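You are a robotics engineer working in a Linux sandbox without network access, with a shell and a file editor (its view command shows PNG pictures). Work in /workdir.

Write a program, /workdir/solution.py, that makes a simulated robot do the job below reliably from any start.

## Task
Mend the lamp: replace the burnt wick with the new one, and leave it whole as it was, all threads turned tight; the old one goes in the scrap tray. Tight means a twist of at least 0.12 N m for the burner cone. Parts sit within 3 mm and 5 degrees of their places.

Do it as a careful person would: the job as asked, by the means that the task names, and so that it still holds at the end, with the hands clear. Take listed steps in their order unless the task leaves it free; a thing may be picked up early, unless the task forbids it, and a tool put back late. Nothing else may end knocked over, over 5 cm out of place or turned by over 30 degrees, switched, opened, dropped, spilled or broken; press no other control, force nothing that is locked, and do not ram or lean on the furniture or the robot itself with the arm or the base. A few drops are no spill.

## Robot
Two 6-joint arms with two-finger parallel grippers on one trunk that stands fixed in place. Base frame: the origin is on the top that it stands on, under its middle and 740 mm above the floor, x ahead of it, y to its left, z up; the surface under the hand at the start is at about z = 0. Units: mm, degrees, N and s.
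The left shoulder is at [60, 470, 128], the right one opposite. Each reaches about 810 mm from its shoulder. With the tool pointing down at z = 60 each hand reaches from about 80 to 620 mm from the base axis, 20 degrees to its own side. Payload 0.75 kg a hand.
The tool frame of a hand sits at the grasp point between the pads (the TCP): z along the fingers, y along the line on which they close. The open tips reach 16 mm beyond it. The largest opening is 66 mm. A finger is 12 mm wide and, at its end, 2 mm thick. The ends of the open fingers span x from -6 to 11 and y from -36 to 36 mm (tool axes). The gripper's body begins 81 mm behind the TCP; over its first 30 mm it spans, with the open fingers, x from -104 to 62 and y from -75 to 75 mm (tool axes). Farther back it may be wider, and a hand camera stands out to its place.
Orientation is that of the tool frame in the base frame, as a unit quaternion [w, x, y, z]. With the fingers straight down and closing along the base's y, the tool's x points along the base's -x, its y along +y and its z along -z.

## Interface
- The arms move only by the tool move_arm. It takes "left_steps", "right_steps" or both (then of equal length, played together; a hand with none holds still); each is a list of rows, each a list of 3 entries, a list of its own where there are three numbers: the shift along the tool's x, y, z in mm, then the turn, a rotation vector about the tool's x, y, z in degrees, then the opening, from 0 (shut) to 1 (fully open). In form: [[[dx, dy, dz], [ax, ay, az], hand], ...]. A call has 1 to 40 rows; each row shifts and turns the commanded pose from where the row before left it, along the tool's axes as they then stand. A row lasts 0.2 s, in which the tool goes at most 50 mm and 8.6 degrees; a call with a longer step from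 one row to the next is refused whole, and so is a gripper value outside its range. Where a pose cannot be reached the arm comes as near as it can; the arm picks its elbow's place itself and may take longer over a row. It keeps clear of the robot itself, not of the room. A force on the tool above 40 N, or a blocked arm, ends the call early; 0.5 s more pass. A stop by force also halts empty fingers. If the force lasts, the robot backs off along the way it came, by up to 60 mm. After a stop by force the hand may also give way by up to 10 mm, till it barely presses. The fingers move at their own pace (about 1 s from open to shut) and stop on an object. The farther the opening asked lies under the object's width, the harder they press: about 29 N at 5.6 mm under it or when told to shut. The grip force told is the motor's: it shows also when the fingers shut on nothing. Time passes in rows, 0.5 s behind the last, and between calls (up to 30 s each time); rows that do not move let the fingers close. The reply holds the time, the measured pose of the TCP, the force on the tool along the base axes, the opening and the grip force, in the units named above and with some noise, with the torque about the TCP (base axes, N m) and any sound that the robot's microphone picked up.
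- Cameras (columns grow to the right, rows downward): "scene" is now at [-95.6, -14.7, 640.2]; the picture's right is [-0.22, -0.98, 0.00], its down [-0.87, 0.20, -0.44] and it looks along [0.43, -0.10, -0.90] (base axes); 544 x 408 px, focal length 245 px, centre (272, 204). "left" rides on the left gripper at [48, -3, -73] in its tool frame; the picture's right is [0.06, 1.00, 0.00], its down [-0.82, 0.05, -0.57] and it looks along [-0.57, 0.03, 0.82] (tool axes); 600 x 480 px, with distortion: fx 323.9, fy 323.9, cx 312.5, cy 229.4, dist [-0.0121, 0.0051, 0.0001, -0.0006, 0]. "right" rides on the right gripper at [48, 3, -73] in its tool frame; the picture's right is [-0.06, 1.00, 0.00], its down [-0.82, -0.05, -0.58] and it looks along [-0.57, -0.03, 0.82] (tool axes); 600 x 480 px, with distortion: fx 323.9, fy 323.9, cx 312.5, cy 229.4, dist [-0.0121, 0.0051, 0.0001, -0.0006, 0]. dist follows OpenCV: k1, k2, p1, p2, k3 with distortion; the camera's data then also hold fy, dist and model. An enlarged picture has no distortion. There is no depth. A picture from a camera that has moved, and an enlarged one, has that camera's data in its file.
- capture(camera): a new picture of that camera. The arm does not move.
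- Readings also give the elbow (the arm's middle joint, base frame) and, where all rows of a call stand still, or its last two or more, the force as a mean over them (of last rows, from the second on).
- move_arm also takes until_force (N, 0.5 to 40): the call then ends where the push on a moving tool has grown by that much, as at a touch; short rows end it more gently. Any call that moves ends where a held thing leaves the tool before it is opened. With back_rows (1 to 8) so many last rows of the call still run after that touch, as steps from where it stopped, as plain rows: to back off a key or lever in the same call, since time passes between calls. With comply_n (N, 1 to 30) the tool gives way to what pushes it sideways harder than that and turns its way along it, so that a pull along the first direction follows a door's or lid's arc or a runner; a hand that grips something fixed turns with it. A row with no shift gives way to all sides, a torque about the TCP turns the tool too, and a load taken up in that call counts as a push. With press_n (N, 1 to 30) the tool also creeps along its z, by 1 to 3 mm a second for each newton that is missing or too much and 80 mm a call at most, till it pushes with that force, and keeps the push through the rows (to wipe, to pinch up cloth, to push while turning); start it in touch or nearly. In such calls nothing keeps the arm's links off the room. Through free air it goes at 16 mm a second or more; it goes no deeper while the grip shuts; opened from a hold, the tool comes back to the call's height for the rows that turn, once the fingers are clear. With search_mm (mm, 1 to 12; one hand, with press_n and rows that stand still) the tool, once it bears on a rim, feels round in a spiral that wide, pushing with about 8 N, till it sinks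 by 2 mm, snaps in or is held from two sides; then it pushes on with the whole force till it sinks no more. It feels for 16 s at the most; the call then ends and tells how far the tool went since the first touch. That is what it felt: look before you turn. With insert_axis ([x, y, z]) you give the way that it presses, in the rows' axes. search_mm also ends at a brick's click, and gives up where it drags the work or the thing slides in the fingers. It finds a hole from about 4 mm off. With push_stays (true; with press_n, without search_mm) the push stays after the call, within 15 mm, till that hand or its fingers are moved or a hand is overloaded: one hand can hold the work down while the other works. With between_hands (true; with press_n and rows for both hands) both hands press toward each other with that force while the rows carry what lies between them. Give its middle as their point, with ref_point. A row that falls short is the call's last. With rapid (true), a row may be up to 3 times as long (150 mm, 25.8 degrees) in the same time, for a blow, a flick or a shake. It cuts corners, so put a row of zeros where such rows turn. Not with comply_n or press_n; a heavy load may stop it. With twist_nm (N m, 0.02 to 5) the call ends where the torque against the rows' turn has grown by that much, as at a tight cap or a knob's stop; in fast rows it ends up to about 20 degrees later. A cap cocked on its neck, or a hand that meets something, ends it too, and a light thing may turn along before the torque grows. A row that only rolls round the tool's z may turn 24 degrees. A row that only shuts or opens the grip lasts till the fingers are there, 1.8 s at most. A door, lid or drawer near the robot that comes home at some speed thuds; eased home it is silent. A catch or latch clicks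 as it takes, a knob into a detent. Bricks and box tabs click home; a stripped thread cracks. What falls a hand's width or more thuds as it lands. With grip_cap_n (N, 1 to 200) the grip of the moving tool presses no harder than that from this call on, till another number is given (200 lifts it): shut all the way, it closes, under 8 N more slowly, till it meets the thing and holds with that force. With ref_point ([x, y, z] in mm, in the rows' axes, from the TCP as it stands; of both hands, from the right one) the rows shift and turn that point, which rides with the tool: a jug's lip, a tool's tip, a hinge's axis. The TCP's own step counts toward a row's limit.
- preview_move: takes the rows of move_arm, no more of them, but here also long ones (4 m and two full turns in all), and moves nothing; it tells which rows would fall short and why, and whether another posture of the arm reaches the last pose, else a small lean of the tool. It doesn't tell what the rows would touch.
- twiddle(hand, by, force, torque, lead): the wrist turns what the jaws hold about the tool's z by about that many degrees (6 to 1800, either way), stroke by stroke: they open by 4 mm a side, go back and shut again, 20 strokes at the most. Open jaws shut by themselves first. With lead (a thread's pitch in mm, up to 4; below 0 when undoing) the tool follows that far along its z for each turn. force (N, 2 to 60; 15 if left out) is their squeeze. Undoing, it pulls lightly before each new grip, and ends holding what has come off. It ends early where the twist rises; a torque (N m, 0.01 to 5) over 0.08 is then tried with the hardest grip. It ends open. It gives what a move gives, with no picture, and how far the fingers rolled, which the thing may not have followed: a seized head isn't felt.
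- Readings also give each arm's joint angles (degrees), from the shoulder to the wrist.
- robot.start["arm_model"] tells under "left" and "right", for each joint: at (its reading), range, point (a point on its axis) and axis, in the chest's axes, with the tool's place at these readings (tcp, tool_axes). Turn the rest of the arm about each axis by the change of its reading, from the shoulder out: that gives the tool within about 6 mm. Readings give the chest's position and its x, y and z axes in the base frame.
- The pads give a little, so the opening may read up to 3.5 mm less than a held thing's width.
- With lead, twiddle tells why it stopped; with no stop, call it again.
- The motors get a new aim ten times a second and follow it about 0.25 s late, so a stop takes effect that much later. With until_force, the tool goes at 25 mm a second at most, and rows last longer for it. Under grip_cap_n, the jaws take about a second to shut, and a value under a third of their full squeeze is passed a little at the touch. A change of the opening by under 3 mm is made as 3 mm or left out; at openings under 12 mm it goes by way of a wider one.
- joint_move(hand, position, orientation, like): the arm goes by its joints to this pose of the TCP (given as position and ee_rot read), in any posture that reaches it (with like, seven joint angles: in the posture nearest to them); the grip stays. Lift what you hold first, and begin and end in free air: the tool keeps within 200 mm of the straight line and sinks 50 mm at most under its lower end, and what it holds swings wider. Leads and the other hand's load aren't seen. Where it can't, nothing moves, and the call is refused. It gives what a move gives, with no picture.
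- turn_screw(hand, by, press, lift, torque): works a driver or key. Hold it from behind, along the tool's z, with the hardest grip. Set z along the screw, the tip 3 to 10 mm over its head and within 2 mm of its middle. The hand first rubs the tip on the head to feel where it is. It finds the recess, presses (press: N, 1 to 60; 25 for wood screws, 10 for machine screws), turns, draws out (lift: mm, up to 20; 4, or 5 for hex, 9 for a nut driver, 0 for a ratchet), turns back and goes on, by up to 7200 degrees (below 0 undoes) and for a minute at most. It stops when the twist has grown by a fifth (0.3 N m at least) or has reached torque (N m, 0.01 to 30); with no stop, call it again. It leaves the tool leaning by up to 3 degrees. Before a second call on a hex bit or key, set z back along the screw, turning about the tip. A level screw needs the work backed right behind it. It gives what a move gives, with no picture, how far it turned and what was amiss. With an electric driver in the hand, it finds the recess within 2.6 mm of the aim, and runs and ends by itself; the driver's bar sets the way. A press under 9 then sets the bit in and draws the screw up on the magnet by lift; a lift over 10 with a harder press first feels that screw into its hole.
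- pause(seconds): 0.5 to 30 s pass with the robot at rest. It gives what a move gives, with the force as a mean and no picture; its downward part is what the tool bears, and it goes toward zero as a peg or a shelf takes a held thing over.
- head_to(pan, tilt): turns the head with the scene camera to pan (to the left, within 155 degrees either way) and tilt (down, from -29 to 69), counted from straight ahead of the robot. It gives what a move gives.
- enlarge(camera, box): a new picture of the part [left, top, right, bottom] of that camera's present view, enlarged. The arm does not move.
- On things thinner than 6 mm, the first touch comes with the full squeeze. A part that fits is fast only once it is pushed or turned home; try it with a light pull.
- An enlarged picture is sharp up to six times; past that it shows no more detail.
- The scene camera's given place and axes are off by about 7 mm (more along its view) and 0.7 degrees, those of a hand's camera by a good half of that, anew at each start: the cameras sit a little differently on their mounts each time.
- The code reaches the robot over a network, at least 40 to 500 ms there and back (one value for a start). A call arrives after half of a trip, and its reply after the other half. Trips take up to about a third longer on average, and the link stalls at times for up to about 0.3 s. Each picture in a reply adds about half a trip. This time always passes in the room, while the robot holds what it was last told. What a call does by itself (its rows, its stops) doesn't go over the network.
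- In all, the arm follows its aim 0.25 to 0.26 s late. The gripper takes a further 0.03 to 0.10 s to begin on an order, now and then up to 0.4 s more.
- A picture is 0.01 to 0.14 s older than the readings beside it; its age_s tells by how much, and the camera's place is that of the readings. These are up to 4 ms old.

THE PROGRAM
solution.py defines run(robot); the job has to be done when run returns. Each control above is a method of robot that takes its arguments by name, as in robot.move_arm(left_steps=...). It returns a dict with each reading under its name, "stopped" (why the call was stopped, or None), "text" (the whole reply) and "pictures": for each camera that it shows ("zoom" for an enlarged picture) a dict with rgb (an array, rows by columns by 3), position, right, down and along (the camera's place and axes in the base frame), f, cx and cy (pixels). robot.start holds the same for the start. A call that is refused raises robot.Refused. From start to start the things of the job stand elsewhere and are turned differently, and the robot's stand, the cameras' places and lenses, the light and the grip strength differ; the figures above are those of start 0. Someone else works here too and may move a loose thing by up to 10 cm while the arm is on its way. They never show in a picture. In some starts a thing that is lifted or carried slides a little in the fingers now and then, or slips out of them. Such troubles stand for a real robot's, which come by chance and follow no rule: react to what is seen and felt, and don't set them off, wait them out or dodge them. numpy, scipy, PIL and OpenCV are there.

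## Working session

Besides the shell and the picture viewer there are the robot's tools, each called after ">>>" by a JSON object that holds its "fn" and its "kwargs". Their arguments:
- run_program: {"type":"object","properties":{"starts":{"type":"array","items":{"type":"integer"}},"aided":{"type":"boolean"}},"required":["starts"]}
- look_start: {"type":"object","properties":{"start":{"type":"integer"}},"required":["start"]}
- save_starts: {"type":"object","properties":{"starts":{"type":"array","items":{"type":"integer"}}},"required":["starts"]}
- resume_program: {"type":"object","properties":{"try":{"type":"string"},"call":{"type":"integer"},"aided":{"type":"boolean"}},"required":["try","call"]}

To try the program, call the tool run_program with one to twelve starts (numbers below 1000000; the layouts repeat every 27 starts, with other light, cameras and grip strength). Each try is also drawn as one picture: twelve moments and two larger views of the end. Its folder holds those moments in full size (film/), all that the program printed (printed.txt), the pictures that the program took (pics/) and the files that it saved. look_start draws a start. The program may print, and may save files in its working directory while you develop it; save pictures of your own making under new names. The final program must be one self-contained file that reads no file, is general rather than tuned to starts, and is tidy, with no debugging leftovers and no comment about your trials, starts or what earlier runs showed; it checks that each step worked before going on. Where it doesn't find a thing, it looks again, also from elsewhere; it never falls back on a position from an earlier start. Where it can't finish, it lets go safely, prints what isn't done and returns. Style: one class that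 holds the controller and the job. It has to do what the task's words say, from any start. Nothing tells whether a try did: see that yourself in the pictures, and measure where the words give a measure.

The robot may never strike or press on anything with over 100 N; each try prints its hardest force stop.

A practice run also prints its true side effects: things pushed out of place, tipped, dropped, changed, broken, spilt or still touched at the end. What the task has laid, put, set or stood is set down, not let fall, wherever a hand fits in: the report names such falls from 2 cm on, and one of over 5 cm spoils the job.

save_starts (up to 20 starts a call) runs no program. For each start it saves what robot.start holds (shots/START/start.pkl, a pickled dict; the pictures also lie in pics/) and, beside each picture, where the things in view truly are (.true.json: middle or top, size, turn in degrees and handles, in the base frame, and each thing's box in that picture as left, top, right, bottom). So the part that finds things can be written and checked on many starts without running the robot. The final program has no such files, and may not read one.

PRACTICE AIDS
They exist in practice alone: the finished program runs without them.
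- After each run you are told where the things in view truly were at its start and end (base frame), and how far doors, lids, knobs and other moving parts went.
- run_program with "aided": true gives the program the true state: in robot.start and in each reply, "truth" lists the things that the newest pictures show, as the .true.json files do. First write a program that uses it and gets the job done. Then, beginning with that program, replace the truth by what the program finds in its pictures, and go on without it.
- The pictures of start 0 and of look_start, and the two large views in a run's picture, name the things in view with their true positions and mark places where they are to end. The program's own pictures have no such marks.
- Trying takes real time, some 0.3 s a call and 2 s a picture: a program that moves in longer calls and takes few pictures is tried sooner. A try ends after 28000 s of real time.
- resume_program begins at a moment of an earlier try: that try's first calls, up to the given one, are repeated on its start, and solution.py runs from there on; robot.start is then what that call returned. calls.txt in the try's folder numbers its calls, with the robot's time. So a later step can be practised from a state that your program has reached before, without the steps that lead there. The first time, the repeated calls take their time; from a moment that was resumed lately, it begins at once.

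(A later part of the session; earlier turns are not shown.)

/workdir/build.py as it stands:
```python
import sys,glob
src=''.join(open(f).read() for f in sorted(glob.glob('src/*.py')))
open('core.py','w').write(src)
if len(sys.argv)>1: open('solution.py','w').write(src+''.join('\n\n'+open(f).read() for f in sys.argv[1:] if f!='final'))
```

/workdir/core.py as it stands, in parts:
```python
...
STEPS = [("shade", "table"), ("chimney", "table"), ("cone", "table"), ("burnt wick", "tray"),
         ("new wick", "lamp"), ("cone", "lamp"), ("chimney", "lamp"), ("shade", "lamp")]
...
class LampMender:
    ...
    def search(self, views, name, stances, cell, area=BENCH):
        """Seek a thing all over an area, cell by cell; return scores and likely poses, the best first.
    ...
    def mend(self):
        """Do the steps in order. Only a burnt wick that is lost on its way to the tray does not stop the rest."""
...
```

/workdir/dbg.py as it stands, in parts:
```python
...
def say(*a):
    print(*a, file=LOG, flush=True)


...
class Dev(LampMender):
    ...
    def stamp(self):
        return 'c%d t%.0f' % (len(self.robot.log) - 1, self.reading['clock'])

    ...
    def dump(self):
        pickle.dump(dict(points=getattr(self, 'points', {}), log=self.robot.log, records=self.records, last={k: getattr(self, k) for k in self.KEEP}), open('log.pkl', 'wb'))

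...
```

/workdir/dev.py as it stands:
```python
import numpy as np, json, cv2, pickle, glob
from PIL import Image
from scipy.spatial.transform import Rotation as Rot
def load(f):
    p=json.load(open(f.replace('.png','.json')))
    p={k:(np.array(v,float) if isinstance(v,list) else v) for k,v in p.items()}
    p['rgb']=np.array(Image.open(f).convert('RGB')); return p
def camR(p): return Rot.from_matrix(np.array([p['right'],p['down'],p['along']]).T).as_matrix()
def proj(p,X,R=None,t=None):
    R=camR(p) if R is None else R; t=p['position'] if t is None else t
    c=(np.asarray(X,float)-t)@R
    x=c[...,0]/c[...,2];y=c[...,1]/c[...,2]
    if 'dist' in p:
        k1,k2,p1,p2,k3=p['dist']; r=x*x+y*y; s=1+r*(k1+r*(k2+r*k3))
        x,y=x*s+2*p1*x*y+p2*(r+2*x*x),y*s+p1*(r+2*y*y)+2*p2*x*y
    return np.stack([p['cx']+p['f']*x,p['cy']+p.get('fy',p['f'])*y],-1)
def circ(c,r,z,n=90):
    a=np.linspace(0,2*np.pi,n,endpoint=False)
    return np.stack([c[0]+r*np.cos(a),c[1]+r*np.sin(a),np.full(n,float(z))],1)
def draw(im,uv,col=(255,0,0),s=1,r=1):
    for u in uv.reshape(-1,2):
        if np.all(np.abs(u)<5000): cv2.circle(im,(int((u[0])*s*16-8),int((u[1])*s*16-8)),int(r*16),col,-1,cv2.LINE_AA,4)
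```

```bash
cd /workdir && cp solution.py final_029.py && ls runs/029_start105 && ls runs/029_start105/pics | tail -30 | tr '\n' ' ' && tail -45 runs/029_start105/calls.txt | cut -c1-150; cat replay.py | head -60
```

```text
calls.txt
film
film.png
pics
printed.txt
solution.py
208_left.json 208_left.png 212_left.json 212_left.png 218_left.json 218_left.png 220_left.json 220_left.png 225_left.json 225_left.png 247_left.json 247_left.png 251_left.json 251_left.png 257_left.json 257_left.png 261_left.json 261_left.png 263_left.json 263_left.png 266_left.json 266_left.png 269_right.json 269_right.png 271_right.json 271_right.png 272_scene.json 272_scene.png 275_left.json 275_left.png 200 343.4 s move_arm
201 344.4 s move_arm
202 345.4 s move_arm
203 346.4 s move_arm
204 347.4 s move_arm
205 348.4 s move_arm
206 349.4 s move_arm
207 350.4 s move_arm
208 351.4 s move_arm
209 352.4 s move_arm
210 353.4 s move_arm
211 354.8 s move_arm
212 357.2 s move_arm
213 359.0 s move_arm
214 359.3 s capture
215 360.7 s move_arm
216 364.9 s move_arm
217 365.0 s capture
218 366.3 s move_arm
219 369.9 s move_arm
220 371.1 s move_arm
221 372.4 s move_arm
222 374.6 s move_arm
223 374.7 s capture
224 378.5 s move_arm
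225 379.7 s move_arm
226 381.5 s move_arm
227 381.6 s capture
228 384.0 s move_arm
229 384.1 s capture
230 386.4 s move_arm
231 386.5 s capture
232 387.8 s move_arm
233 390.6 s move_arm
234 390.7 s capture
235 393.0 s move_arm
236 393.1 s capture
237 393.2 s capture
238 402.9 s move_arm
239 409.5 s move_arm
240 409.7 s capture
241 415.3 s move_arm
242 418.9 s move_arm
243 420.1 s move_arm
244 427.7 s move_arm
"""Replay the lamp measurements of a logged run with the present code."""
import sys
from rec import *
def replay(n,probe=None,quiet=False):
    r=Run(n)
    class R: start=r.start
    m=LampMender(R); last={}; shot=-1; out=[]
    first=[rr for rr in r.recs if 'lamp' in rr['self']['things'] and rr['what']=='measure'][0]
    for k,rr in enumerate(r.recs):
        if rr['camera']=='scene': continue
        h=rr['camera']; m.joints=dict(rr['self']['joints']); m.reading=rr['self']['reading']
        if rr['what']=='snap':
            moved=np.abs(m.joints[h]-last.get(h,m.joints[h])).max(); last[h]=m.joints[h]
            if rr['shot']>5: m.doubt(h,np.full(6,min(0.03+0.006*moved,0.2)))
            p=dev.load(r.file(rr)); v=m.view_of(h,p); v.rgb=p['rgb']; out.append(v); v.shot=rr['shot']; continue
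        v=[x for x in out if x.shot==rr['shot'] and x.camera==h][0]
        name,a,kw=rr['args']
        if name=='fingers': m.measure(v,name,40); continue
        if name!='lamp': continue
        if 'lamp' not in m.things:
            m.put('lamp',first['self']['state'][first['self']['slot']['lamp']][:3],sigma=(25,25,.1,.05,.05,5))
        if rr['self']['on_lamp']!=m.on_lamp: m.stack(rr['self']['on_lamp']); m.doubt('lamp',(1,1))
        extra=probe(m,v,rr) if probe and rr['shot']>5 else ''
        ok=m.measure(v,name,*a,**kw); f=m.last_fit
        t=rr['truth'].get('blue lamp base',{}).get('centre')
        if rr['shot']>5 and not quiet: print(n[4:],rr['shot'],'tool',m.tool(h,v.joints)[0].round(1),'m%.2f s%2.0f'%(f.merit,f.strain),m.where('lamp')[:2].round(1),t[:2],extra)
    return m
def zprobe(m,v,rr):
    f=m.best_fit(v,'lamp',40,(15,15,8,0,0,0))
    return 'free: q%.2f z%.1f'%(f.quality,f.state[m.slot['lamp']][2])
if __name__=='__main__':
    for n in sys.argv[1:]: replay(n,zprobe)
```

View /workdir/runs/029_start105/film.png

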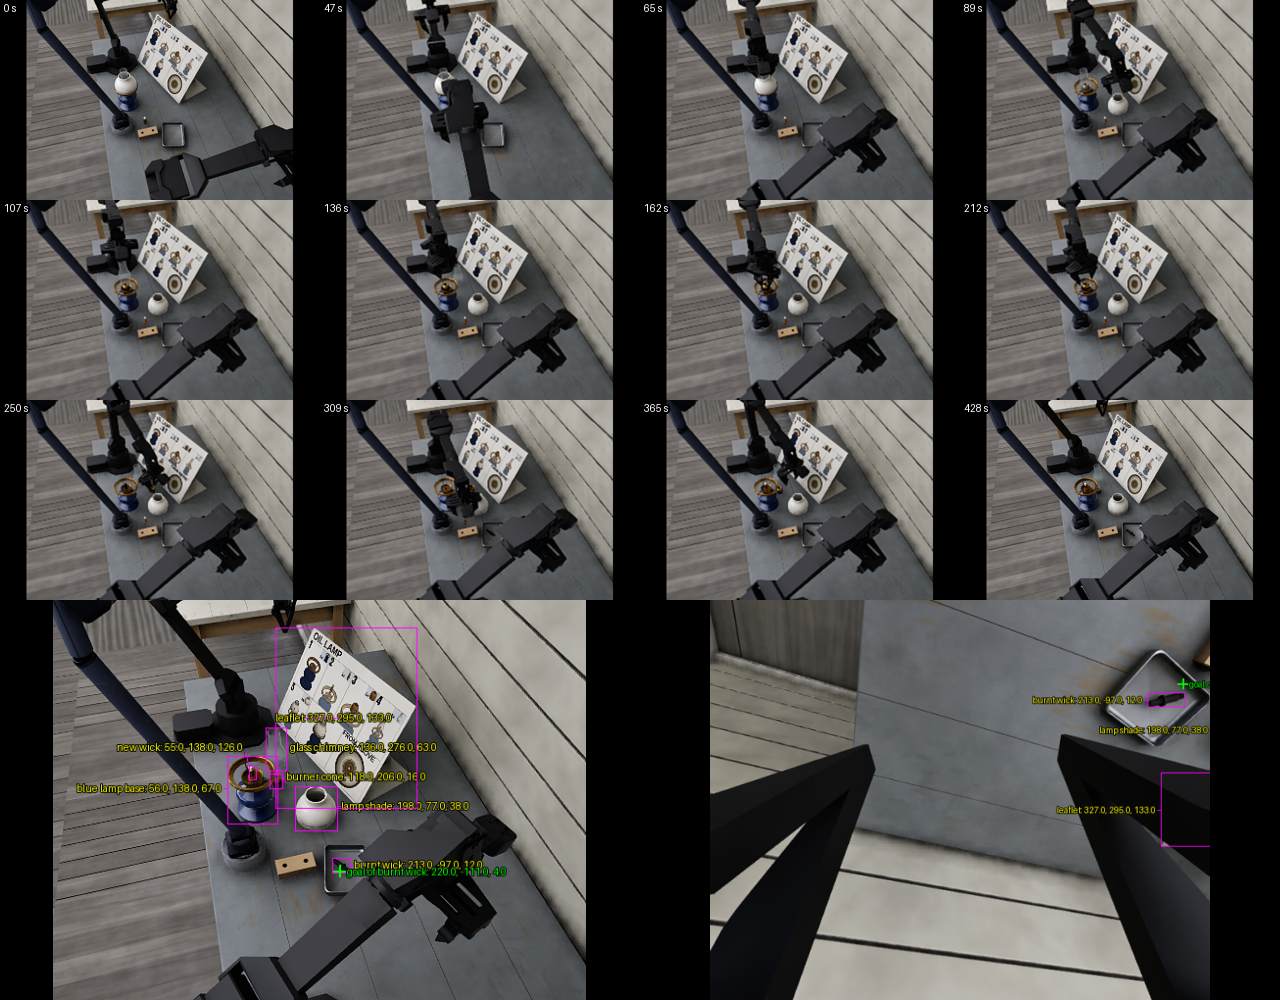

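```bash
cd /workdir && cat mont.py; ls runs/029_start105/pics | grep png | tr '\n' ' '; grep -c capture runs/029_start105/calls.txt; grep capture runs/029_start105/calls.txt | awk '{printf "%s(%s) ", $1,$2}'; cat rec.py; cat dbg.py | head -120
```

```text
import sys
from PIL import Image, ImageDraw
def mont(files,out,cols=3,scale=1.0):
    ims=[Image.open(f).convert('RGB') for f in files]
    ims=[i.resize((int(i.width*scale),int(i.height*scale)),Image.LANCZOS) for i in ims]
    w=max(i.width for i in ims);h=max(i.height for i in ims)
    rows=(len(ims)+cols-1)//cols
    m=Image.new('RGB',(w*min(cols,len(ims)),h*rows))
    for k,i in enumerate(ims):
        ImageDraw.Draw(i).text((2,2),'/'.join(files[k].split('/')[-3:]).replace('/pics',''),fill=(255,255,0))
        m.paste(i,(w*(k%cols),h*(k//cols)))
    m.save(out)
if __name__=='__main__':
    mont(sys.argv[4:],sys.argv[1],int(sys.argv[2]),float(sys.argv[3]))
000_left.png 000_right.png 000_scene.png 003_left.png 006_left.png 008_left.png 012_right.png 014_right.png 015_scene.png 021_left.png 023_left.png 030_left.png 037_left.png 053_left.png 057_left.png 059_left.png 064_left.png 070_left.png 085_left.png 090_left.png 092_left.png 098_left.png 116_left.png 134_left.png 149_left.png 153_left.png 166_left.png 169_left.png 175_left.png 179_left.png 185_left.png 186_left.png 202_left.png 206_left.png 208_left.png 212_left.png 218_left.png 220_left.png 225_left.png 247_left.png 251_left.png 257_left.png 261_left.png 263_left.png 266_left.png 269_right.png 271_right.png 272_scene.png 275_left.png 46
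3(3.7) 5(6.0) 7(8.4) 10(13.2) 12(15.3) 13(15.5) 17(53.0) 19(54.6) 25(61.9) 30(73.2) 43(88.9) 46(94.2) 48(95.8) 52(100.9) 57(111.0) 69(125.7) 73(137.7) 75(139.4) 80(145.5) 95(178.4) 110(212.5) 124(234.6) 127(241.6) 139(256.2) 142(261.9) 147(266.6) 151(271.8) 156(281.1) 157(281.3) 172(303.9) 175(309.5) 177(311.1) 181(316.9) 186(327.2) 188(330.2) 193(335.8) 214(359.3) 217(365.0) 223(374.7) 227(381.6) 229(384.1) 231(386.5) 234(390.7) 236(393.1) 237(393.2) 240(409.7) from core import *
import dev,pickle,glob,copy
from vis0 import tile
np.set_printoptions(precision=2,suppress=True,linewidth=190)
class Run:
    def __init__(s,name):
        s.d='runs/'+name; s.L=pickle.load(open(s.d+'/log.pkl','rb')); s.recs=s.L['records']
        fs=sorted(glob.glob(s.d+'/pics/*.png')); first=[f for f in fs if '/000_' in f]; s.first=first; n=sum(bool(x[2].get('pictures')) for x in s.L['log'][1:]); s.fs=[None]+[f for f in fs if f not in first][-n:]
        s.start=pickle.load(open('shots/0/start.pkl','rb'))
    def file(s,r):
        return s.fs[r['shot']] if r['shot'] else s.d+'/pics/000_%s.png'%r['camera']
    def at(s,k,shapes=True):
        r=s.recs[k]
        class R: start=s.start
        m=LampMender(R); keep=m.shapes; m.__dict__.update(copy.deepcopy(r['self']))
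        if not shapes or not m.shapes: m.shapes=keep
        p=dev.load(s.file(r)); v=m.view_of(r['camera'],p); v.rgb=p['rgb']
        r0=[x for x in s.recs if x['shot']==r['shot'] and x['camera']==r['camera']][0]
        if v.camera in HANDS: v.joints=r0['self']['joints'][v.camera]; v.width=r0['self']['reading'][v.camera+'_grip_width']
        return m,v,r
    def shot(s,n,**k):
        return s.at([i for i,r in enumerate(s.recs) if r['shot']==n][0],**k)
def over(m,v,names,s=1,state=None,gamma=.75):
    im=(255*(v.rgb/255.)**gamma).astype(np.uint8)
    if s!=1: im=cv2.resize(im,None,fx=s,fy=s,interpolation=cv2.INTER_CUBIC)
    for n in names:
        e=m.outline(v,n)
        if not len(e.points): continue
        uv=m.project(v,n,e.points,state)+.5; g=e.steps.any(1); dev.draw(im,uv[g],s=s,r=.8); dev.draw(im,uv[~g],(0,255,0),s=s,r=.8)
    return im
import pickle, copy, time, traceback, functools
np.set_printoptions(precision=1, suppress=True, linewidth=200)
LOG = open('log.txt', 'w')
def say(*a):
    print(*a, file=LOG, flush=True)


class Spy:
    def __init__(self, robot):
        self.robot, self.start, self.Refused = robot, robot.start, robot.Refused
        self.log, self.shots, self.truth = [('start', {}, self.lean(robot.start))], 0, {}
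        self.note(robot.start)

    @staticmethod
    def lean(r):
        d = dict(r)
        d['pictures'] = {c: {a: b for a, b in p.items() if a != 'rgb'} for c, p in r.get('pictures', {}).items()}
        d.pop('arm_model', None)
        return d

    def note(self, r):
        for t in r.get('truth') or []:
            if 'centre' in t: self.truth[t['name']] = t

    def __getattr__(self, name):
        def call(**kw):
            r = getattr(self.robot, name)(**kw)
            self.log.append((name, kw, self.lean(r)))
            self.note(r)
            self.shots += bool(r.get('pictures'))
            if r.get('stopped') or name not in ('move_arm', 'capture', 'enlarge') or 'out of reach' in r['text'] or 'sound' in r['text'].lower():
                say('   !! call', len(self.log) - 1, name, '|', r.get('stopped'), '|', ' '.join(l for l in r['text'].splitlines() if not l.startswith(('left_', 'right_', 'chest', 'head', 'clock')))[:300])
            return r
        return call


TRUE = {'lamp': 'blue lamp base', 'cone': 'burner cone', 'chimney': 'glass chimney', 'shade': 'lamp shade', 'tray': 'scrap tray'}
class Dev(LampMender):
    KEEP = ('state', 'covariance', 'slot', 'things', 'shapes', 'joints', 'on_lamp', 'lamp_hand')

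    def __init__(self, robot):
        self.records = []
        super().__init__(Spy(robot))

    def stamp(self):
        return 'c%d t%.0f' % (len(self.robot.log) - 1, self.reading['clock'])

    def view_of(self, camera, picture):
        view = super().view_of(camera, picture)
        view.shot = self.robot.shots
        self.record(view, 'snap', ())
        return view

    def record(self, view, what, args):
        d = {k: copy.deepcopy(getattr(self, k)) for k in self.KEEP}
        d['reading'] = Spy.lean(self.reading)
        self.records.append(dict(self=d, shot=view.shot, camera=view.camera, what=what, args=args, call=len(self.robot.log) - 1, truth=dict(self.robot.truth)))

    def true_of(self, name):
        t = self.robot.truth.get(TRUE.get(name, name))
        return 'true %s z%.0f tilt %s yaw %s' % (np.array(t['centre'][:2]), t['foot_top_z'][0], t['tilt'], t['yaw']) if t else ''

    def best_fit(self, *a):
        self.last_fit = super().best_fit(*a); return self.last_fit

    def sits(self, view, name):
        self.record(view, 'sits', (name,)); r = super().sits(view, name); f = self.last_fit
        say('     ', self.stamp(), 'shot', view.shot, 'sits', name, r, f and 'm%.2f q%.2f s%.0f d%s' % (f.merit, f.quality, f.strain, (f.state - self.state)[self.slot[name]]), self.true_of(name), '|', self.true_of('lamp')); return r

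    def in_tray(self, hand, name):
        r = super().in_tray(hand, name); say('      in_tray', r, self.true_of(name)); return r

    def attempt(self, action, *a):
        def logged(*a):
            try: action(*a)
            except Exception: say(traceback.format_exc()); raise
        return super().attempt(logged, *a)

    def recover(self, name):
        say('  #### recover', name); return super().recover(name)

    def seat(self, hand, name, *a):
        self.checkpoint('seat_' + name.replace(' ', '')); r = super().seat(hand, name, *a); self.checkpoint('seated_' + name.replace(' ', '')); say('    SEAT', r); return r

    def measure(self, view, name, *a, **k):
        self.record(view, 'measure', (name, a, k))
        self.last_fit = None
        before = self.local_pose(name)[0].copy() if name in self.things else 0
        ok = super().measure(view, name, *a, **k)
        f = self.last_fit
        extra = ''
        if name in self.things:
            extra = '%s d%s' % (self.where(name), self.local_pose(name)[0] - before)
            if self.things[name].hand: extra += ' inhand %s rot %s' % (self.local_pose(name)[0], self.state[self.slot[name]][3:5])
        say('     ', self.stamp(), 'shot', view.shot, 'rec', len(self.records) - 1, view.camera, 'measure', name, 'ok' if ok else 'NO', f and ('m%.2f q%.2f s%.0f' % (f.merit, f.quality, f.strain)), extra, self.true_of(name))
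        return ok

    def search(self, views, name, *a, **k):
        t = time.time()
        found = super().search(views, name, *a, **k)
        say('     search', name, '%.0fs' % (time.time() - t), [(round(s, 2), p[0].round().tolist()) for s, p in found[:4]])
        return found

    def tell(self, hand, tag, aim=None):
        p, R = self.tool(hand)
        r = self.reading
        say('   ', self.stamp(), tag, hand, 'tcp', p, '' if aim is None else 'err %s' % (p - aim), 'F', r[hand + '_contact_force'], 'Tz', r[hand + '_ft_torque'][2], 'w', r[hand + '_grip_width'], 'q', self.joints[hand].round())

    def move(self, hand, point, *a, **k):
        n = len(self.robot.log); r = super().move(hand, point, *a, **k); self.tell(hand, 'move*%d' % (len(self.robot.log) - n), point); return r

    def travel(self, hand, goal):
        super().travel(hand, goal); self.tell(hand, 'travel', self.tool(hand, goal)[0])

    def feel_down(self, hand, point, *a):
        self.feeling = point
        try: return super().feel_down(hand, point, *a)
        finally: self.feeling = None

    def follow(self, hand, *a, **k):
```

```bash
cd /workdir && P=runs/029_start105/pics && python3 mont.py v.png 3 0.85 $P/166_left.png $P/169_left.png $P/251_left.png $P/257_left.png $P/263_left.png $P/275_left.png; sed -n 120,220p dbg.py; cat exp.py
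```

```text
    def follow(self, hand, *a, **k):
        r = super().follow(hand, *a, **k)
        if getattr(self, 'feeling', None) is not None: self.tell(hand, '  feel %.1f' % (self.tool(hand, a[0][-1])[0][2] - self.feeling[2]), self.feeling)
        return r

    def squeeze(self, hand, name):
        try: super().squeeze(hand, name)
        finally: self.tell(hand, 'squeeze %s' % self.reading[hand + '_grasp_force'])

    def relax(self, hand):
        r, p = self.reading, self.tool(hand)[0]; super().relax(hand)
        say('    relax: F', r[hand + '_contact_force'], 'Tz', r[hand + '_ft_torque'][2], 'moved', self.tool(hand)[0] - p)

    def turn(self, hand, by, *a, **k):
        r = super().turn(hand, by, *a, **k); self.tell(hand, 'turn %.0f %s -> %.0f %s tw%.2f' % (by, a, r.angle, r.done, r.twist))
        if self.robot.truth: self.robot.capture(camera=hand); say('        ', self.true_of('lamp'), '|', self.true_of('cone'))
        return r

    def choose(self, hand, points, axes, *a):
        r = super().choose(hand, points, axes, *a); len(a[0]) == 2 and say('    choose', hand, '%.1f' % r[0], points[r[1]], 'z', axes[r[1]][:, 2].round(2).tolist()); return r

    def pick(self, name, g):
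        say('    grasp', g.hand, '%.1f' % g.cost, 'z', g.axes[:, 2].round(2).tolist(), 'hover %.0f lift %.0f' % (g.hover, g.lift)); return super().pick(name, g)

    def bring(self, name, place):
        self.checkpoint('%s>%s' % (name.replace(' ', ''), place)); say('=====', self.stamp(), name, place); return super().bring(name, place)

    def dump(self):
        pickle.dump(dict(points=getattr(self, 'points', {}), log=self.robot.log, records=self.records, last={k: getattr(self, k) for k in self.KEEP}), open('log.pkl', 'wb'))

    def checkpoint(self, tag):
        d = copy.deepcopy({k: v for k, v in self.__dict__.items() if k not in ('robot', 'records', 'points', 'last_fit', 'reading')})
        d['reading'] = Spy.lean(self.reading)
        self.__dict__.setdefault('points', {})[tag] = (len(self.robot.log) - 1, d)

    @classmethod
    def restore(cls, robot, blob):
        import base64, zlib
        self = cls.__new__(cls)
        self.__dict__.update(pickle.loads(zlib.decompress(base64.b64decode(blob))))
        self.robot, self.records = Spy(robot), []
        return self
def run(robot):
    m = Dev(robot)
    try:
        m.mend()
        print('finished', m.stamp())
    except Exception as e:
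        say(traceback.format_exc()); print('FAILED', m.stamp(), repr(e))
    finally:
        m.dump()
```

View /workdir/v.png

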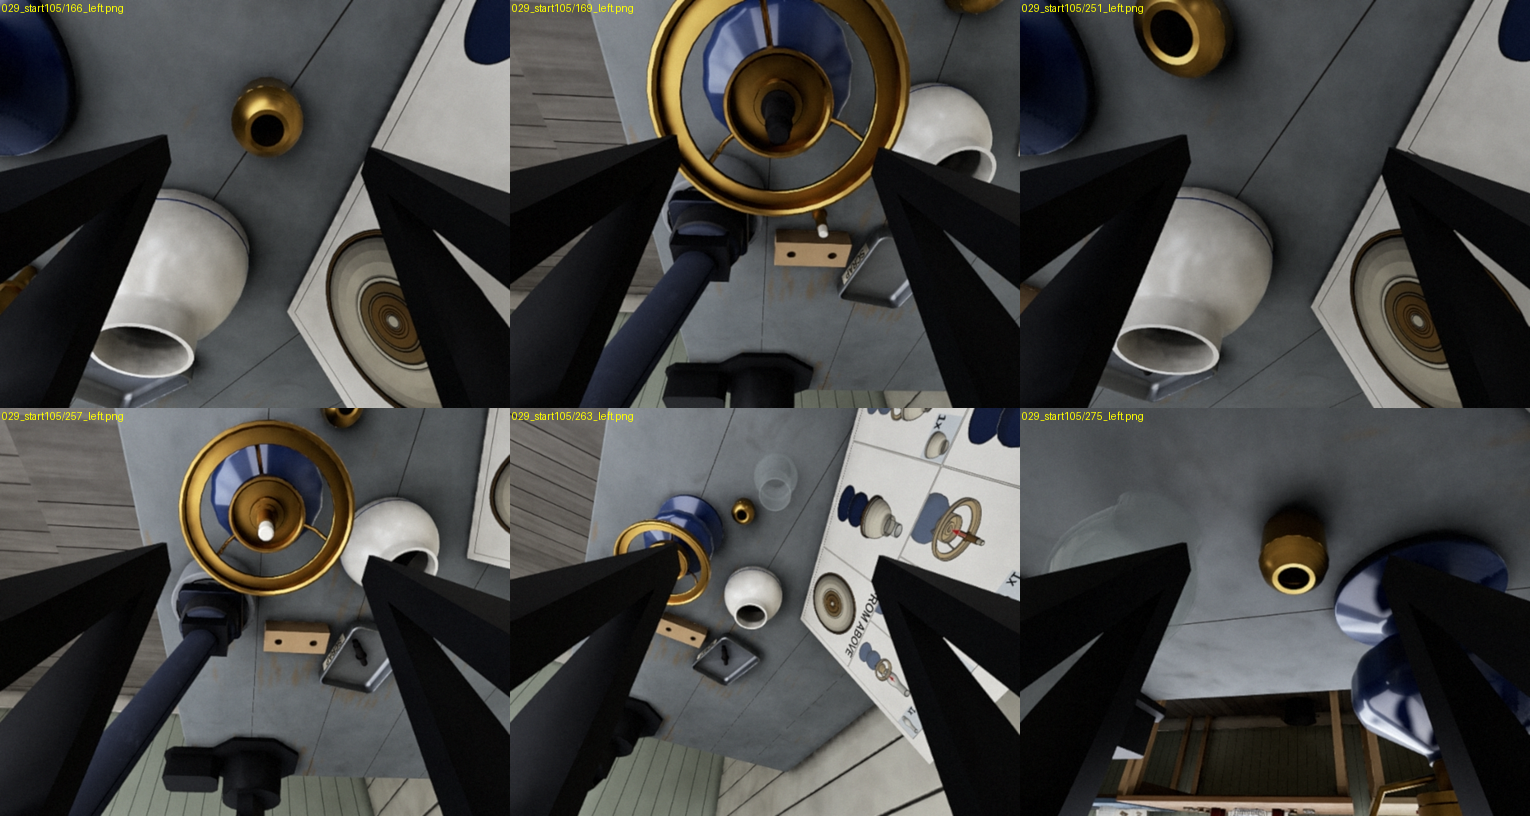

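```bash
cd /workdir && cat runs/*/printed.txt | grep -v "^finished\|FAILED" | grep "^The \|^Trouble" | sort | uniq -c | sort -rn | head -30; ls runs/029_start104/pics | grep png | sed 's/_left.png/L/;s/_right.png/R/;s/_scene.png/S/' | tr '\n' ' '; grep capture runs/029_start104/calls.txt | awk '{printf "%s(%d) ", $1,$2}'; cat fake.py fall.py fall.sh
```

```text
     59 The lamp is mended and the burnt wick is in the tray.
     12 The tray is not where it was
      9 The lamp is not where it was
      8 The new wick has slipped out of the fingers
      6 The lamp or something else has stopped the right hand
      6 The cone has slipped out of the fingers
      6 The chimney has slipped out of the fingers
      5 Trouble: no hand can get at the new wick
      5 The shade is not where it was
      5 The shade has slipped out of the fingers
      5 The burnt wick has slipped out of the fingers
      4 Trouble: no hand can get at the cone
      4 The lamp or something else has stopped the left hand
      2 Trouble: the new wick could not be brought to the lamp
      2 The new wick is not where it was
      2 The cone is not where it was
      1 Trouble: the left hand finds no clear way
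      1 Trouble: the cone could not be brought to the lamp
      1 Trouble: the burnt wick could not be brought to the tray
      1 The new wick does not show in its seat
      1 The cone has been missed by the fingers
      1 The cone does not show in its seat
      1 The cone does not get tight
      1 The chimney is not where it was
000L 000R 000S 005L 007L 010L 013R 016R 017S 023L 026L 033L 041L 056L 061L 064L 072L 079L 090L 094L 097L 105L 123L 142L 159L 161L 163L 167R 169R 170S 175L 178L 182L 199L 217L 232L 236L 248L 251L 254L 257L 262L 263L 279L 283L 286L 293L 298L 301L 308L 328L 331L 333L 339L 345L 347L 358L 374L 390L 407L 436L 457L 460L 462L 466L 472L 474L 484L 503L 506L 509L 515L 520L 522L 528L 546L 4(5) 6(8) 8(10) 11(15) 13(17) 14(17) 18(55) 21(58) 27(65) 33(83) 45(98) 49(109) 52(112) 59(120) 64(131) 74(144) 77(153) 80(156) 87(164) 102(197) 118(233) 133(263) 135(266) 137(268) 140(272) 142(275) 143(275) 147(298) 150(300) 154(305) 169(339) 185(374) 199(396) 202(405) 214(420) 217(427) 219(428) 222(433) 227(442) 228(443) 243(465) 246(476) 249(478) 256(487) 261(499) 263(502) 270(510) 289(531) 292(538) 294(540) 300(547) 305(560) 307(563) 318(575) 333(592) 348(635) 364(674) 392(725) 412(752) 415(762) 417(764) 421(769) 426(780) 428(783) 438(794) 456(815) 459(821) 462(823) 468(830) 473(838) 475(844) 481(853) 498(873) """Kinematic stand-in for planner checks."""
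from core import *
import pickle,json,sys,time,traceback
np.set_printoptions(precision=0,suppress=True,linewidth=200)
class Fake:
    Refused=KeyError
    def __init__(s,n):
        s.start=pickle.load(open(f'shots/{n}/start.pkl','rb')); s.r={k:v for k,v in s.start.items() if k!='pictures'}; s.w=0; s.t=0; s.calls=0
        s.pose={h:(np.array(s.r[h+'_position'],float),Rotation.from_quat(np.roll(s.r[h+'_ee_rot'],-1)).as_matrix()) for h in HANDS}
    def move_arm(s,left_steps=None,right_steps=None,**k):
        h='left' if left_steps else 'right'; rows=left_steps or right_steps; p,A=s.pose[h]
        for d,a,o in rows:
            assert np.linalg.norm(d)<=50 and np.linalg.norm(a)<=24
            p=p+A@d; A=A@Rotation.from_rotvec(a,degrees=True).as_matrix()
        s.pose[h]=p,A; s.t+=.2*len(rows)+.8; s.calls+=1
        m=s.m; q=m.solve(h,p,A); old=m.joints[h]
        c=q-WEIGHT_LEAD; q=np.clip(old,c-FRICTION_LEAD,c+FRICTION_LEAD); p,A=m.links(h,q)[2:]
        r=dict(s.r); r[h+'_position']=p; r[h+'_ee_rot']=np.roll(Rotation.from_matrix(A).as_quat(),1); r[h+'_grip_width']=66*o if o else s.w
        r['stopped']='twist' if 'twist_nm' in k and s.twists>1 else None; s.twists=getattr(s,'twists',0)+('twist_nm' in k)*(len(rows)>2); r['text']=''; s.r=r
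        return r
class Dry(LampMender):
    def snap(s,c): return None
    def measure(s,*a,**k): return True
    def pinpoint(s,h,n): return None
    def view_of(s,*a): return None
    def best_fit(s,*a): return None
    def in_tray(s,h,n): return s.face(h,'tray')
    def turn(s,h,by,*a,**k):
        r=super().turn(h,by,*a,**k); r.twist=.3; r.angle=max(r.angle,270*(not r.done)); return r
    def sits(s,v,n): s.stack(s.on_lamp+[n]); return True
    def squeeze(s,h,n): s.robot.w=PARTS[n].width-1; super().squeeze(h,n)
    def feel_down(s,h,p,A,b): s.move(h,p,A); return 0
    def look_around(s,names):
        s.survey()
        for n in names: s.put(n,*s.T[n])
    def choose(s,h,points,axes,rises,opening,ignore,costs=0.):
        r=super().choose(h,points,axes,rises,opening,ignore,costs); len(rises)<=2 and s.note.append('%s%.1f'%(h[0]*(3-len(rises)),r[0])); return r
    def pick(s,n,g): s.note.append('%s%.1f/%.0f'%(g.hand[0].upper(),g.cost,np.degrees(np.arccos(-g.axes[2,2])))); return super().pick(n,g)
    def bring(s,n,p): s.note.append('|'+n[:3]); super().bring(n,p)
    def park(s,h,n,t): super().park(h,n,t); s.note.append('@%d,%d'%tuple(s.where(n)[:2].round(-1)))
    def stroke_range(s,h): r=super().stroke_range(h); s.note.append(str(r) if np.ptp(r)<300 else ''); return r
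def layout(n):
    T={}
    for c in ('scene','left','right'):
        for t in json.load(open(f'shots/{n}/pics/000_{c}.true.json'))['things']: T[t['name']]=t
    o={}
    for k,t in (('lamp','blue lamp base'),('leaflet','leaflet'),('tray','scrap tray'),('new wick','new wick')):
        t=T.get(t) or dict(centre=[400,450],yaw=-90); o[k]=np.r_[t.get('centre',t.get('top'))[:2],0.],LampMender.about(2,t['yaw'])
        if t.get('tilt'): A=LampMender.about(2,-93)@LampMender.about(1,97); o[k]=np.r_[t['centre'][:2],7.8]-26*A[:,2],A
    y=[y for y in (-70,-120,-170,-20,30) if all(np.hypot(*(o[k][0][:2]-(110,y)))>d for k,d in (('lamp',100),('tray',85),('new wick',40)))]
    o['block']=np.array([110,(y or [-400])[0],0.]),np.eye(3)
    return o
if __name__=='__main__':
  for n in map(int,sys.argv[1:]):
    f=Fake(n); m=Dry(f); f.m=m; f.twists=0; m.T=layout(n); m.note=[]; t=time.time()
    try: m.mend(); r='ok'
    except (RuntimeError,LookupError) as e: r=repr(e)
    print(n,r,'%.0fs sim %.0fs %d calls'%(time.time()-t,f.t,f.calls),*[x for x in m.note if x],flush=True)
from fake import *
import copy,io,contextlib,collections
res=collections.defaultdict(list)
for n in map(int,sys.argv[1:]):
    rng=np.random.default_rng(n)
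    f=Fake(n); m=Dry(f); f.m=m; f.twists=0; m.T=layout(n); m.note=[]
    m.prepare()
    for name,place in STEPS[:7]:
        if place=='lamp':
            for rep in range(3):
                f.start=None; k=copy.deepcopy(m); k.note=[]
                p0=k.middle(name); del k.things[name]
                for _ in range(200):
                    yaw=rng.uniform(0,360); A=k.about(2,yaw)@k.about(1,LYING[name]); h=k.top(name)
                    p=p0+np.r_[rng.normal(0,{'cone':45,'new wick':30,'chimney':25}[name],2),k.foot_height(name,LYING[name])]-(h/2*A[:,2] if name!='chimney' else 0)*np.array([1,1,0])
                    if min(k.room(np.array([p+t*h*A[:,2] for t in (0,.25,.5,.75,1)])))>k.bands(name)[0][:,0].max(): break
                k.put(name,p,A); t=time.time(); t0=k.robot.t
                with contextlib.redirect_stdout(io.StringIO()) as out: ok=k.attempt(k.bring,name,place)
                picks=[x for x in k.note if x[:1] in 'LR' and x]
                print(n,name.replace(' ',''),'ok' if ok else 'FAIL',len(picks),'%.0fs'%(time.time()-t),k.middle(name)[:2] if name in k.things else '',*picks[:4],out.getvalue().strip()[-45:],flush=True)
        m.bring(name,place)
python3 fall.py $(seq 0 2 26) > o1.txt 2>&1 & python3 fall.py $(seq 1 2 26) > o2.txt 2>&1; wait
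cat o1.txt o2.txt | awk '{k=$2" "$3" "($3=="ok"?$4:$(NF-3)" "$(NF-2)" "$(NF-4)); c[k]++} END{for(k in c) print c[k],k}' | sort -k2
```

View /workdir/runs/029_start104/film.png

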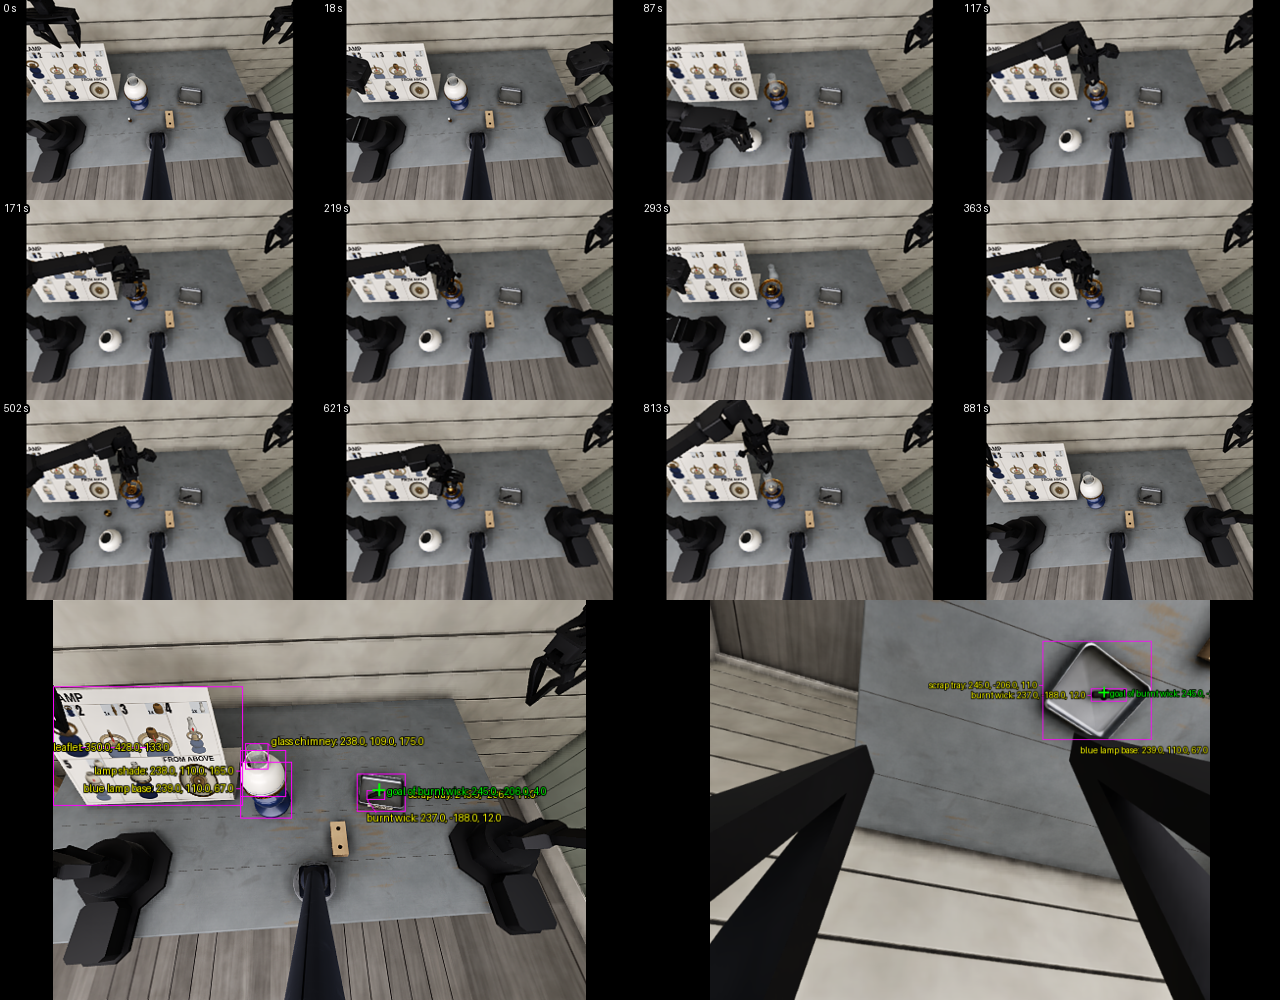

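```bash
cd /workdir && P=runs/029_start104/pics && python3 mont.py v.png 4 0.65 $P/094_left.png $P/097_left.png $P/105_left.png $P/123_left.png $P/142_left.png $P/178_left.png $P/182_left.png $P/199_left.png $P/217_left.png $P/232_left.png $P/358_left.png $P/436_left.png; sed -n 77,134p runs/029_start104/calls.txt | awk '{printf "%s:%s%s ", $1,$2,($4=="capture"?"C":"")}'
```

```text
77:153.4C 78:154.9 79:156.0 80:156.1C 81:157.7 82:159.9 83:160.9 84:161.9 85:162.9 86:164.0 87:164.1C 88:165.3 89:166.9 90:167.9 91:171.1 92:172.1 93:173.2 94:180.8 95:181.7 96:182.7 97:184.6 98:186.6 99:188.0 100:196.7 101:197.5 102:197.6C 103:199.2 104:201.2 105:203.5 106:204.5 107:205.5 108:207.2 109:208.2 110:216.8 111:217.8 112:218.8 113:220.3 114:222.3 115:223.7 116:232.3 117:233.2 118:233.3C 119:234.9 120:236.5 121:238.5 122:239.6 123:240.6 124:241.6 125:243.8 126:245.5 127:249.1 128:250.3 129:258.9 130:259.8 131:261.6 132:263.4 133:263.5C 134:266.0 
```

View /workdir/v.png

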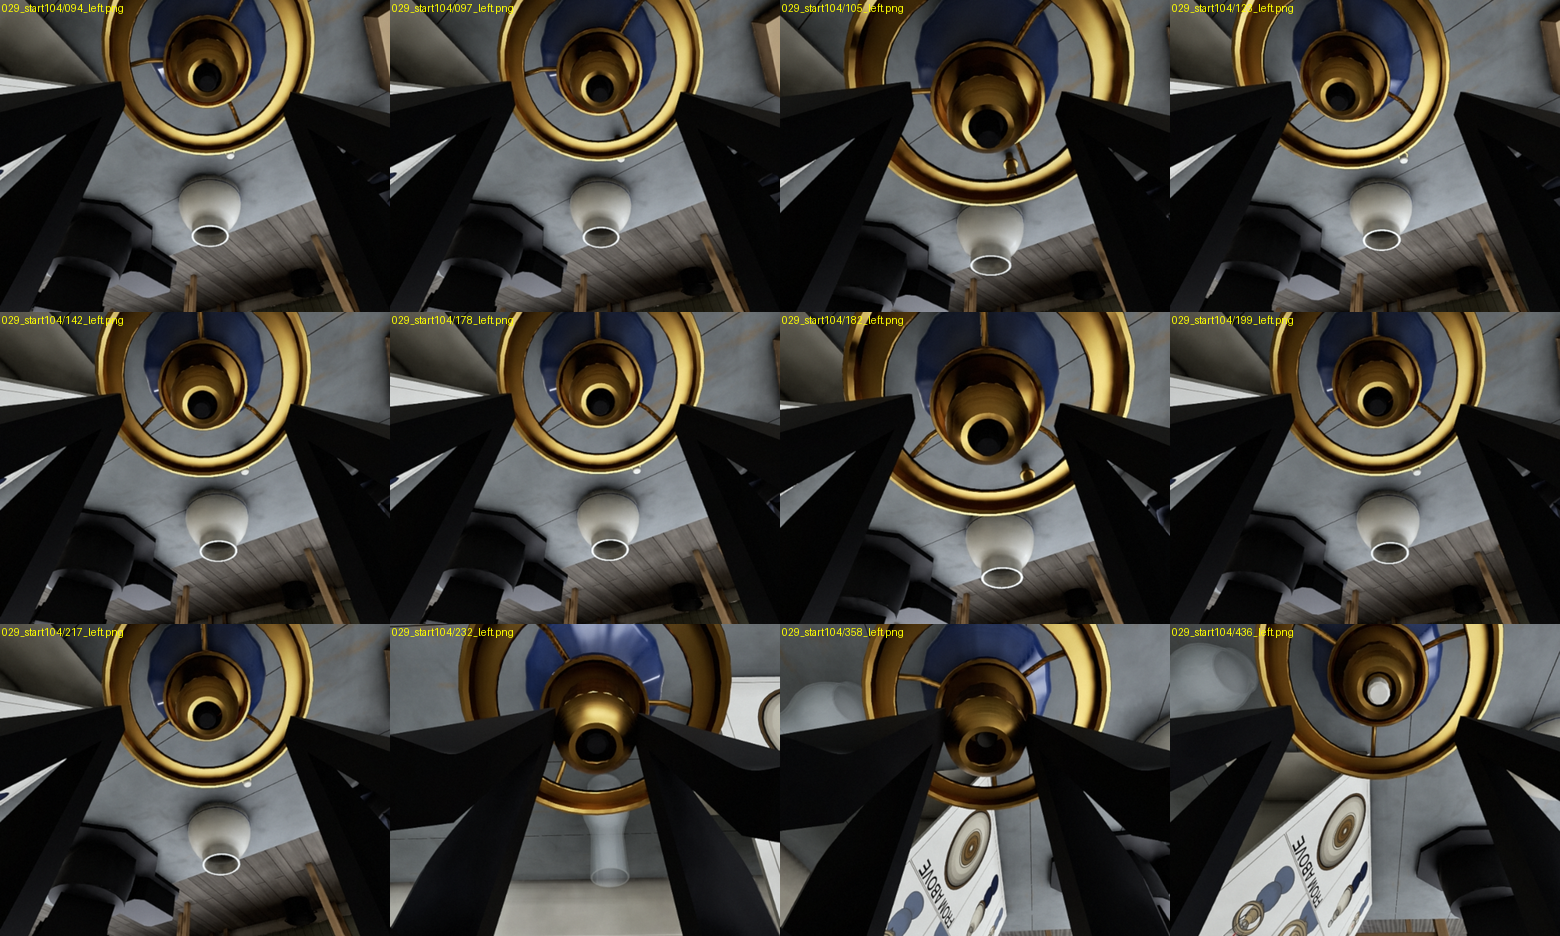

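```bash
cd /workdir && cat > an4.py <<'E'
import glob,re,pickle,sys
import numpy as np
for d in sorted(glob.glob('runs/%s_*'%sys.argv[1])):
    try: L=open(d+'/log.txt').read().split('\n')
    except: continue
    for i,l in enumerate(L):
        if ' turn -40 ' in l:
            pre=[x for x in L[:i] if 'measure lamp' in x and 'true' in x][-1]
            y0=re.search(r'true \[(.*?)\].*yaw (\S+)',pre); y1=re.search(r'true \[(.*?)\].*?yaw (\S+)',L[i+1])
            rel=L[i-1]; sq=[x for x in L[:i] if 'squeeze' in x][-1]
            p=lambda m: np.array(m.group(1).split(),float)
            print(d[5:],'dxy',(p(y1)-p(y0)).round(),'dyaw %.0f'%(float(y1.group(2))-float(y0.group(2))),re.search(r'F \[.*?\] Tz \S+',rel).group(0),'sq',re.search(r'squeeze (\S+)',sq).group(1),re.search(r' w (\S+)',sq).group(1),re.search(r'-> \S+',l).group(0)); break
E
python3 an4.py '02[3-6]'
```

```text
023_start0 dxy [-1.  1.] dyaw 0 F [1.3, -4.3, 16.2] Tz -0.07 sq 29.0 32.2 -> 40
023_start1 dxy [0. 0.] dyaw 0 F [-1.1, -3.5, 14.6] Tz -0.08 sq 27.7 32.2 -> 40
023_start10 dxy [0. 0.] dyaw 0 F [0.6, -1.2, 12.5] Tz -0.1 sq 24.5 32.9 -> 39
023_start12 dxy [0. 0.] dyaw 0 F [1.3, 1.9, 11.9] Tz -0.02 sq 27.0 32.7 -> 40
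023_start15 dxy [0. 0.] dyaw 0 F [1.5, 0.0, 18.7] Tz -0.06 sq 33.4 32.9 -> 40
023_start2 dxy [0. 0.] dyaw 0 F [-0.5, -3.6, 13.5] Tz -0.1 sq 33.0 32.8 -> 40
023_start20 dxy [-1. -1.] dyaw 0 F [-0.1, 2.2, 12.1] Tz -0.05 sq 33.7 32.5 -> 40
023_start24 dxy [0. 0.] dyaw 0 F [0.7, 0.4, 15.0] Tz -0.1 sq 30.7 32.5 -> 40
023_start3 dxy [0. 1.] dyaw 0 F [-0.9, -0.3, 13.5] Tz -0.04 sq 27.8 32.5 -> 40
023_start4 dxy [0. 0.] dyaw 0 F [-0.9, -2.9, 13.3] Tz -0.07 sq 33.3 32.7 -> 40
023_start7 dxy [0. 0.] dyaw 0 F [1.3, -0.1, 13.9] Tz -0.06 sq 22.1 32.8 -> 39
023_start8 dxy [0. 1.] dyaw 0 F [-1.2, 0.3, 15.5] Tz -0.11 sq 26.0 32.4 -> 39
024_start11 dxy [0. 0.] dyaw 0 F [0.5, -5.0, 17.4] Tz -0.07 sq 32.7 33.1 -> 39
024_start12 dxy [0. 0.] dyaw 0 F [0.7, -1.9, 16.8] Tz -0.06 sq 27.4 32.7 -> 40
024_start13 dxy [0. 0.] dyaw 0 F [2.7, -1.1, 14.9] Tz -0.05 sq 33.3 32.0 -> 40
024_start14 dxy [1. 0.] dyaw 1 F [-0.4, -10.3, 18.6] Tz -0.16 sq 24.2 33.0 -> 39
024_start16 dxy [-1.  0.] dyaw 0 F [3.0, -5.6, 17.6] Tz -0.07 sq 26.6 32.3 -> 40
024_start17 dxy [0. 0.] dyaw 0 F [3.8, -3.8, 16.0] Tz -0.07 sq 22.1 32.4 -> 40
024_start18 dxy [0. 0.] dyaw 0 F [-1.8, 1.1, 9.6] Tz -0.08 sq 33.1 32.6 -> 40
024_start19 dxy [0. 1.] dyaw 0 F [0.6, -0.6, 14.0] Tz -0.09 sq 32.7 32.8 -> 40
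024_start21 dxy [0. 0.] dyaw 0 F [1.5, -6.5, 18.2] Tz -0.06 sq 30.1 33.0 -> 39
024_start5 dxy [0. 1.] dyaw 1 F [-1.1, -9.0, 16.6] Tz -0.19 sq 23.8 33.0 -> 39
024_start6 dxy [0. 0.] dyaw 0 F [0.6, 4.9, 18.0] Tz -0.06 sq 32.6 32.3 -> 40
024_start9 dxy [0. 0.] dyaw 1 F [1.3, -6.0, 12.4] Tz -0.11 sq 24.3 32.9 -> 39
025_start13 dxy [0. 0.] dyaw 0 F [2.5, -8.6, 18.2] Tz -0.06 sq 32.5 32.0 -> 40
025_start21 dxy [0. 0.] dyaw 0 F [-1.0, -4.2, 13.3] Tz -0.21 sq 30.0 33.0 -> 39
025_start22 dxy [0. 0.] dyaw 0 F [-0.1, -5.5, 15.1] Tz -0.09 sq 25.9 32.3 -> 40
025_start23 dxy [0. 0.] dyaw 0 F [-0.1, 3.0, 10.1] Tz -0.1 sq 25.0 32.8 -> 40
025_start25 dxy [0. 0.] dyaw 0 F [0.4, -1.8, 13.6] Tz -0.05 sq 33.3 32.6 -> 41
025_start26 dxy [0. 1.] dyaw 0 F [0.3, -1.7, 13.5] Tz -0.04 sq 32.9 32.5 -> 40
025_start31 dxy [0. 0.] dyaw 0 F [-1.2, -9.8, 17.2] Tz -0.01 sq 33.2 32.6 -> 40
025_start35 dxy [0. 1.] dyaw 0 F [-0.5, -4.0, 12.1] Tz 0.0 sq 22.0 32.9 -> 40
025_start38 dxy [0. 0.] dyaw 0 F [-0.4, 0.4, 13.1] Tz -0.11 sq 32.2 33.0 -> 39
025_start41 dxy [1. 0.] dyaw 2 F [1.2, -10.9, 15.7] Tz -0.07 sq 32.5 32.8 -> 40
025_start46 dxy [0. 0.] dyaw -1 F [-0.5, 2.6, 15.0] Tz -0.08 sq 33.0 32.8 -> 40
025_start47 dxy [ 0. -1.] dyaw 0 F [1.7, 4.8, 15.1] Tz -0.07 sq 24.9 32.6 -> 40
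026_start13 dxy [0. 0.] dyaw 0 F [0.3, -1.0, 15.9] Tz -0.06 sq 32.8 32.0 -> 40
026_start14 dxy [0. 0.] dyaw 0 F [0.8, -4.6, 12.8] Tz -0.12 sq 24.2 33.0 -> 40
026_start21 dxy [0. 1.] dyaw 1 F [2.2, 0.6, 9.5] Tz -0.16 sq 30.1 33.0 -> 40
026_start22 dxy [0. 0.] dyaw 0 F [-0.4, 1.9, 14.4] Tz -0.04 sq 26.2 32.3 -> 40
026_start35 dxy [0. 0.] dyaw 0 F [0.1, 2.6, 11.0] Tz -0.1 sq 22.2 32.7 -> 39
026_start41 dxy [0. 0.] dyaw 1 F [0.8, -5.9, 12.8] Tz -0.08 sq 33.0 32.8 -> 40
026_start54 dxy [0. 0.] dyaw 0 F [1.5, -5.3, 16.3] Tz -0.07 sq 28.5 32.1 -> 39
026_start55 dxy [0. 0.] dyaw 0 F [2.1, -2.6, 17.4] Tz 0.01 sq 32.9 32.2 -> 40
026_start56 dxy [0. 0.] dyaw 0 F [1.2, -4.7, 15.4] Tz -0.04 sq 26.3 32.8 -> 39
026_start64 dxy [0. 0.] dyaw 0 F [2.1, -1.2, 15.4] Tz -0.12 sq 29.9 32.6 -> 39
026_start69 dxy [0. 0.] dyaw 0 F [1.8, -6.2, 14.5] Tz -0.16 sq 33.0 33.1 -> 39
026_start74 dxy [ 0. -1.] dyaw 0 F [-1.5, -7.5, 9.2] Tz -0.05 sq 25.9 32.6 -> 39
```

```bash
cd /workdir && cat > exp_s.py <<'E'
def run(robot):
    m = Dev(robot)
    del STEPS[3:]
    try:
        m.mend()
        print('finished', m.stamp())
    except Exception as e:
        say(traceback.format_exc()); print('FAILED', m.stamp(), repr(e))
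    finally:
        m.dump()
E
python3 build.py dbg.py exp_s.py
```

```text
(no output)
```

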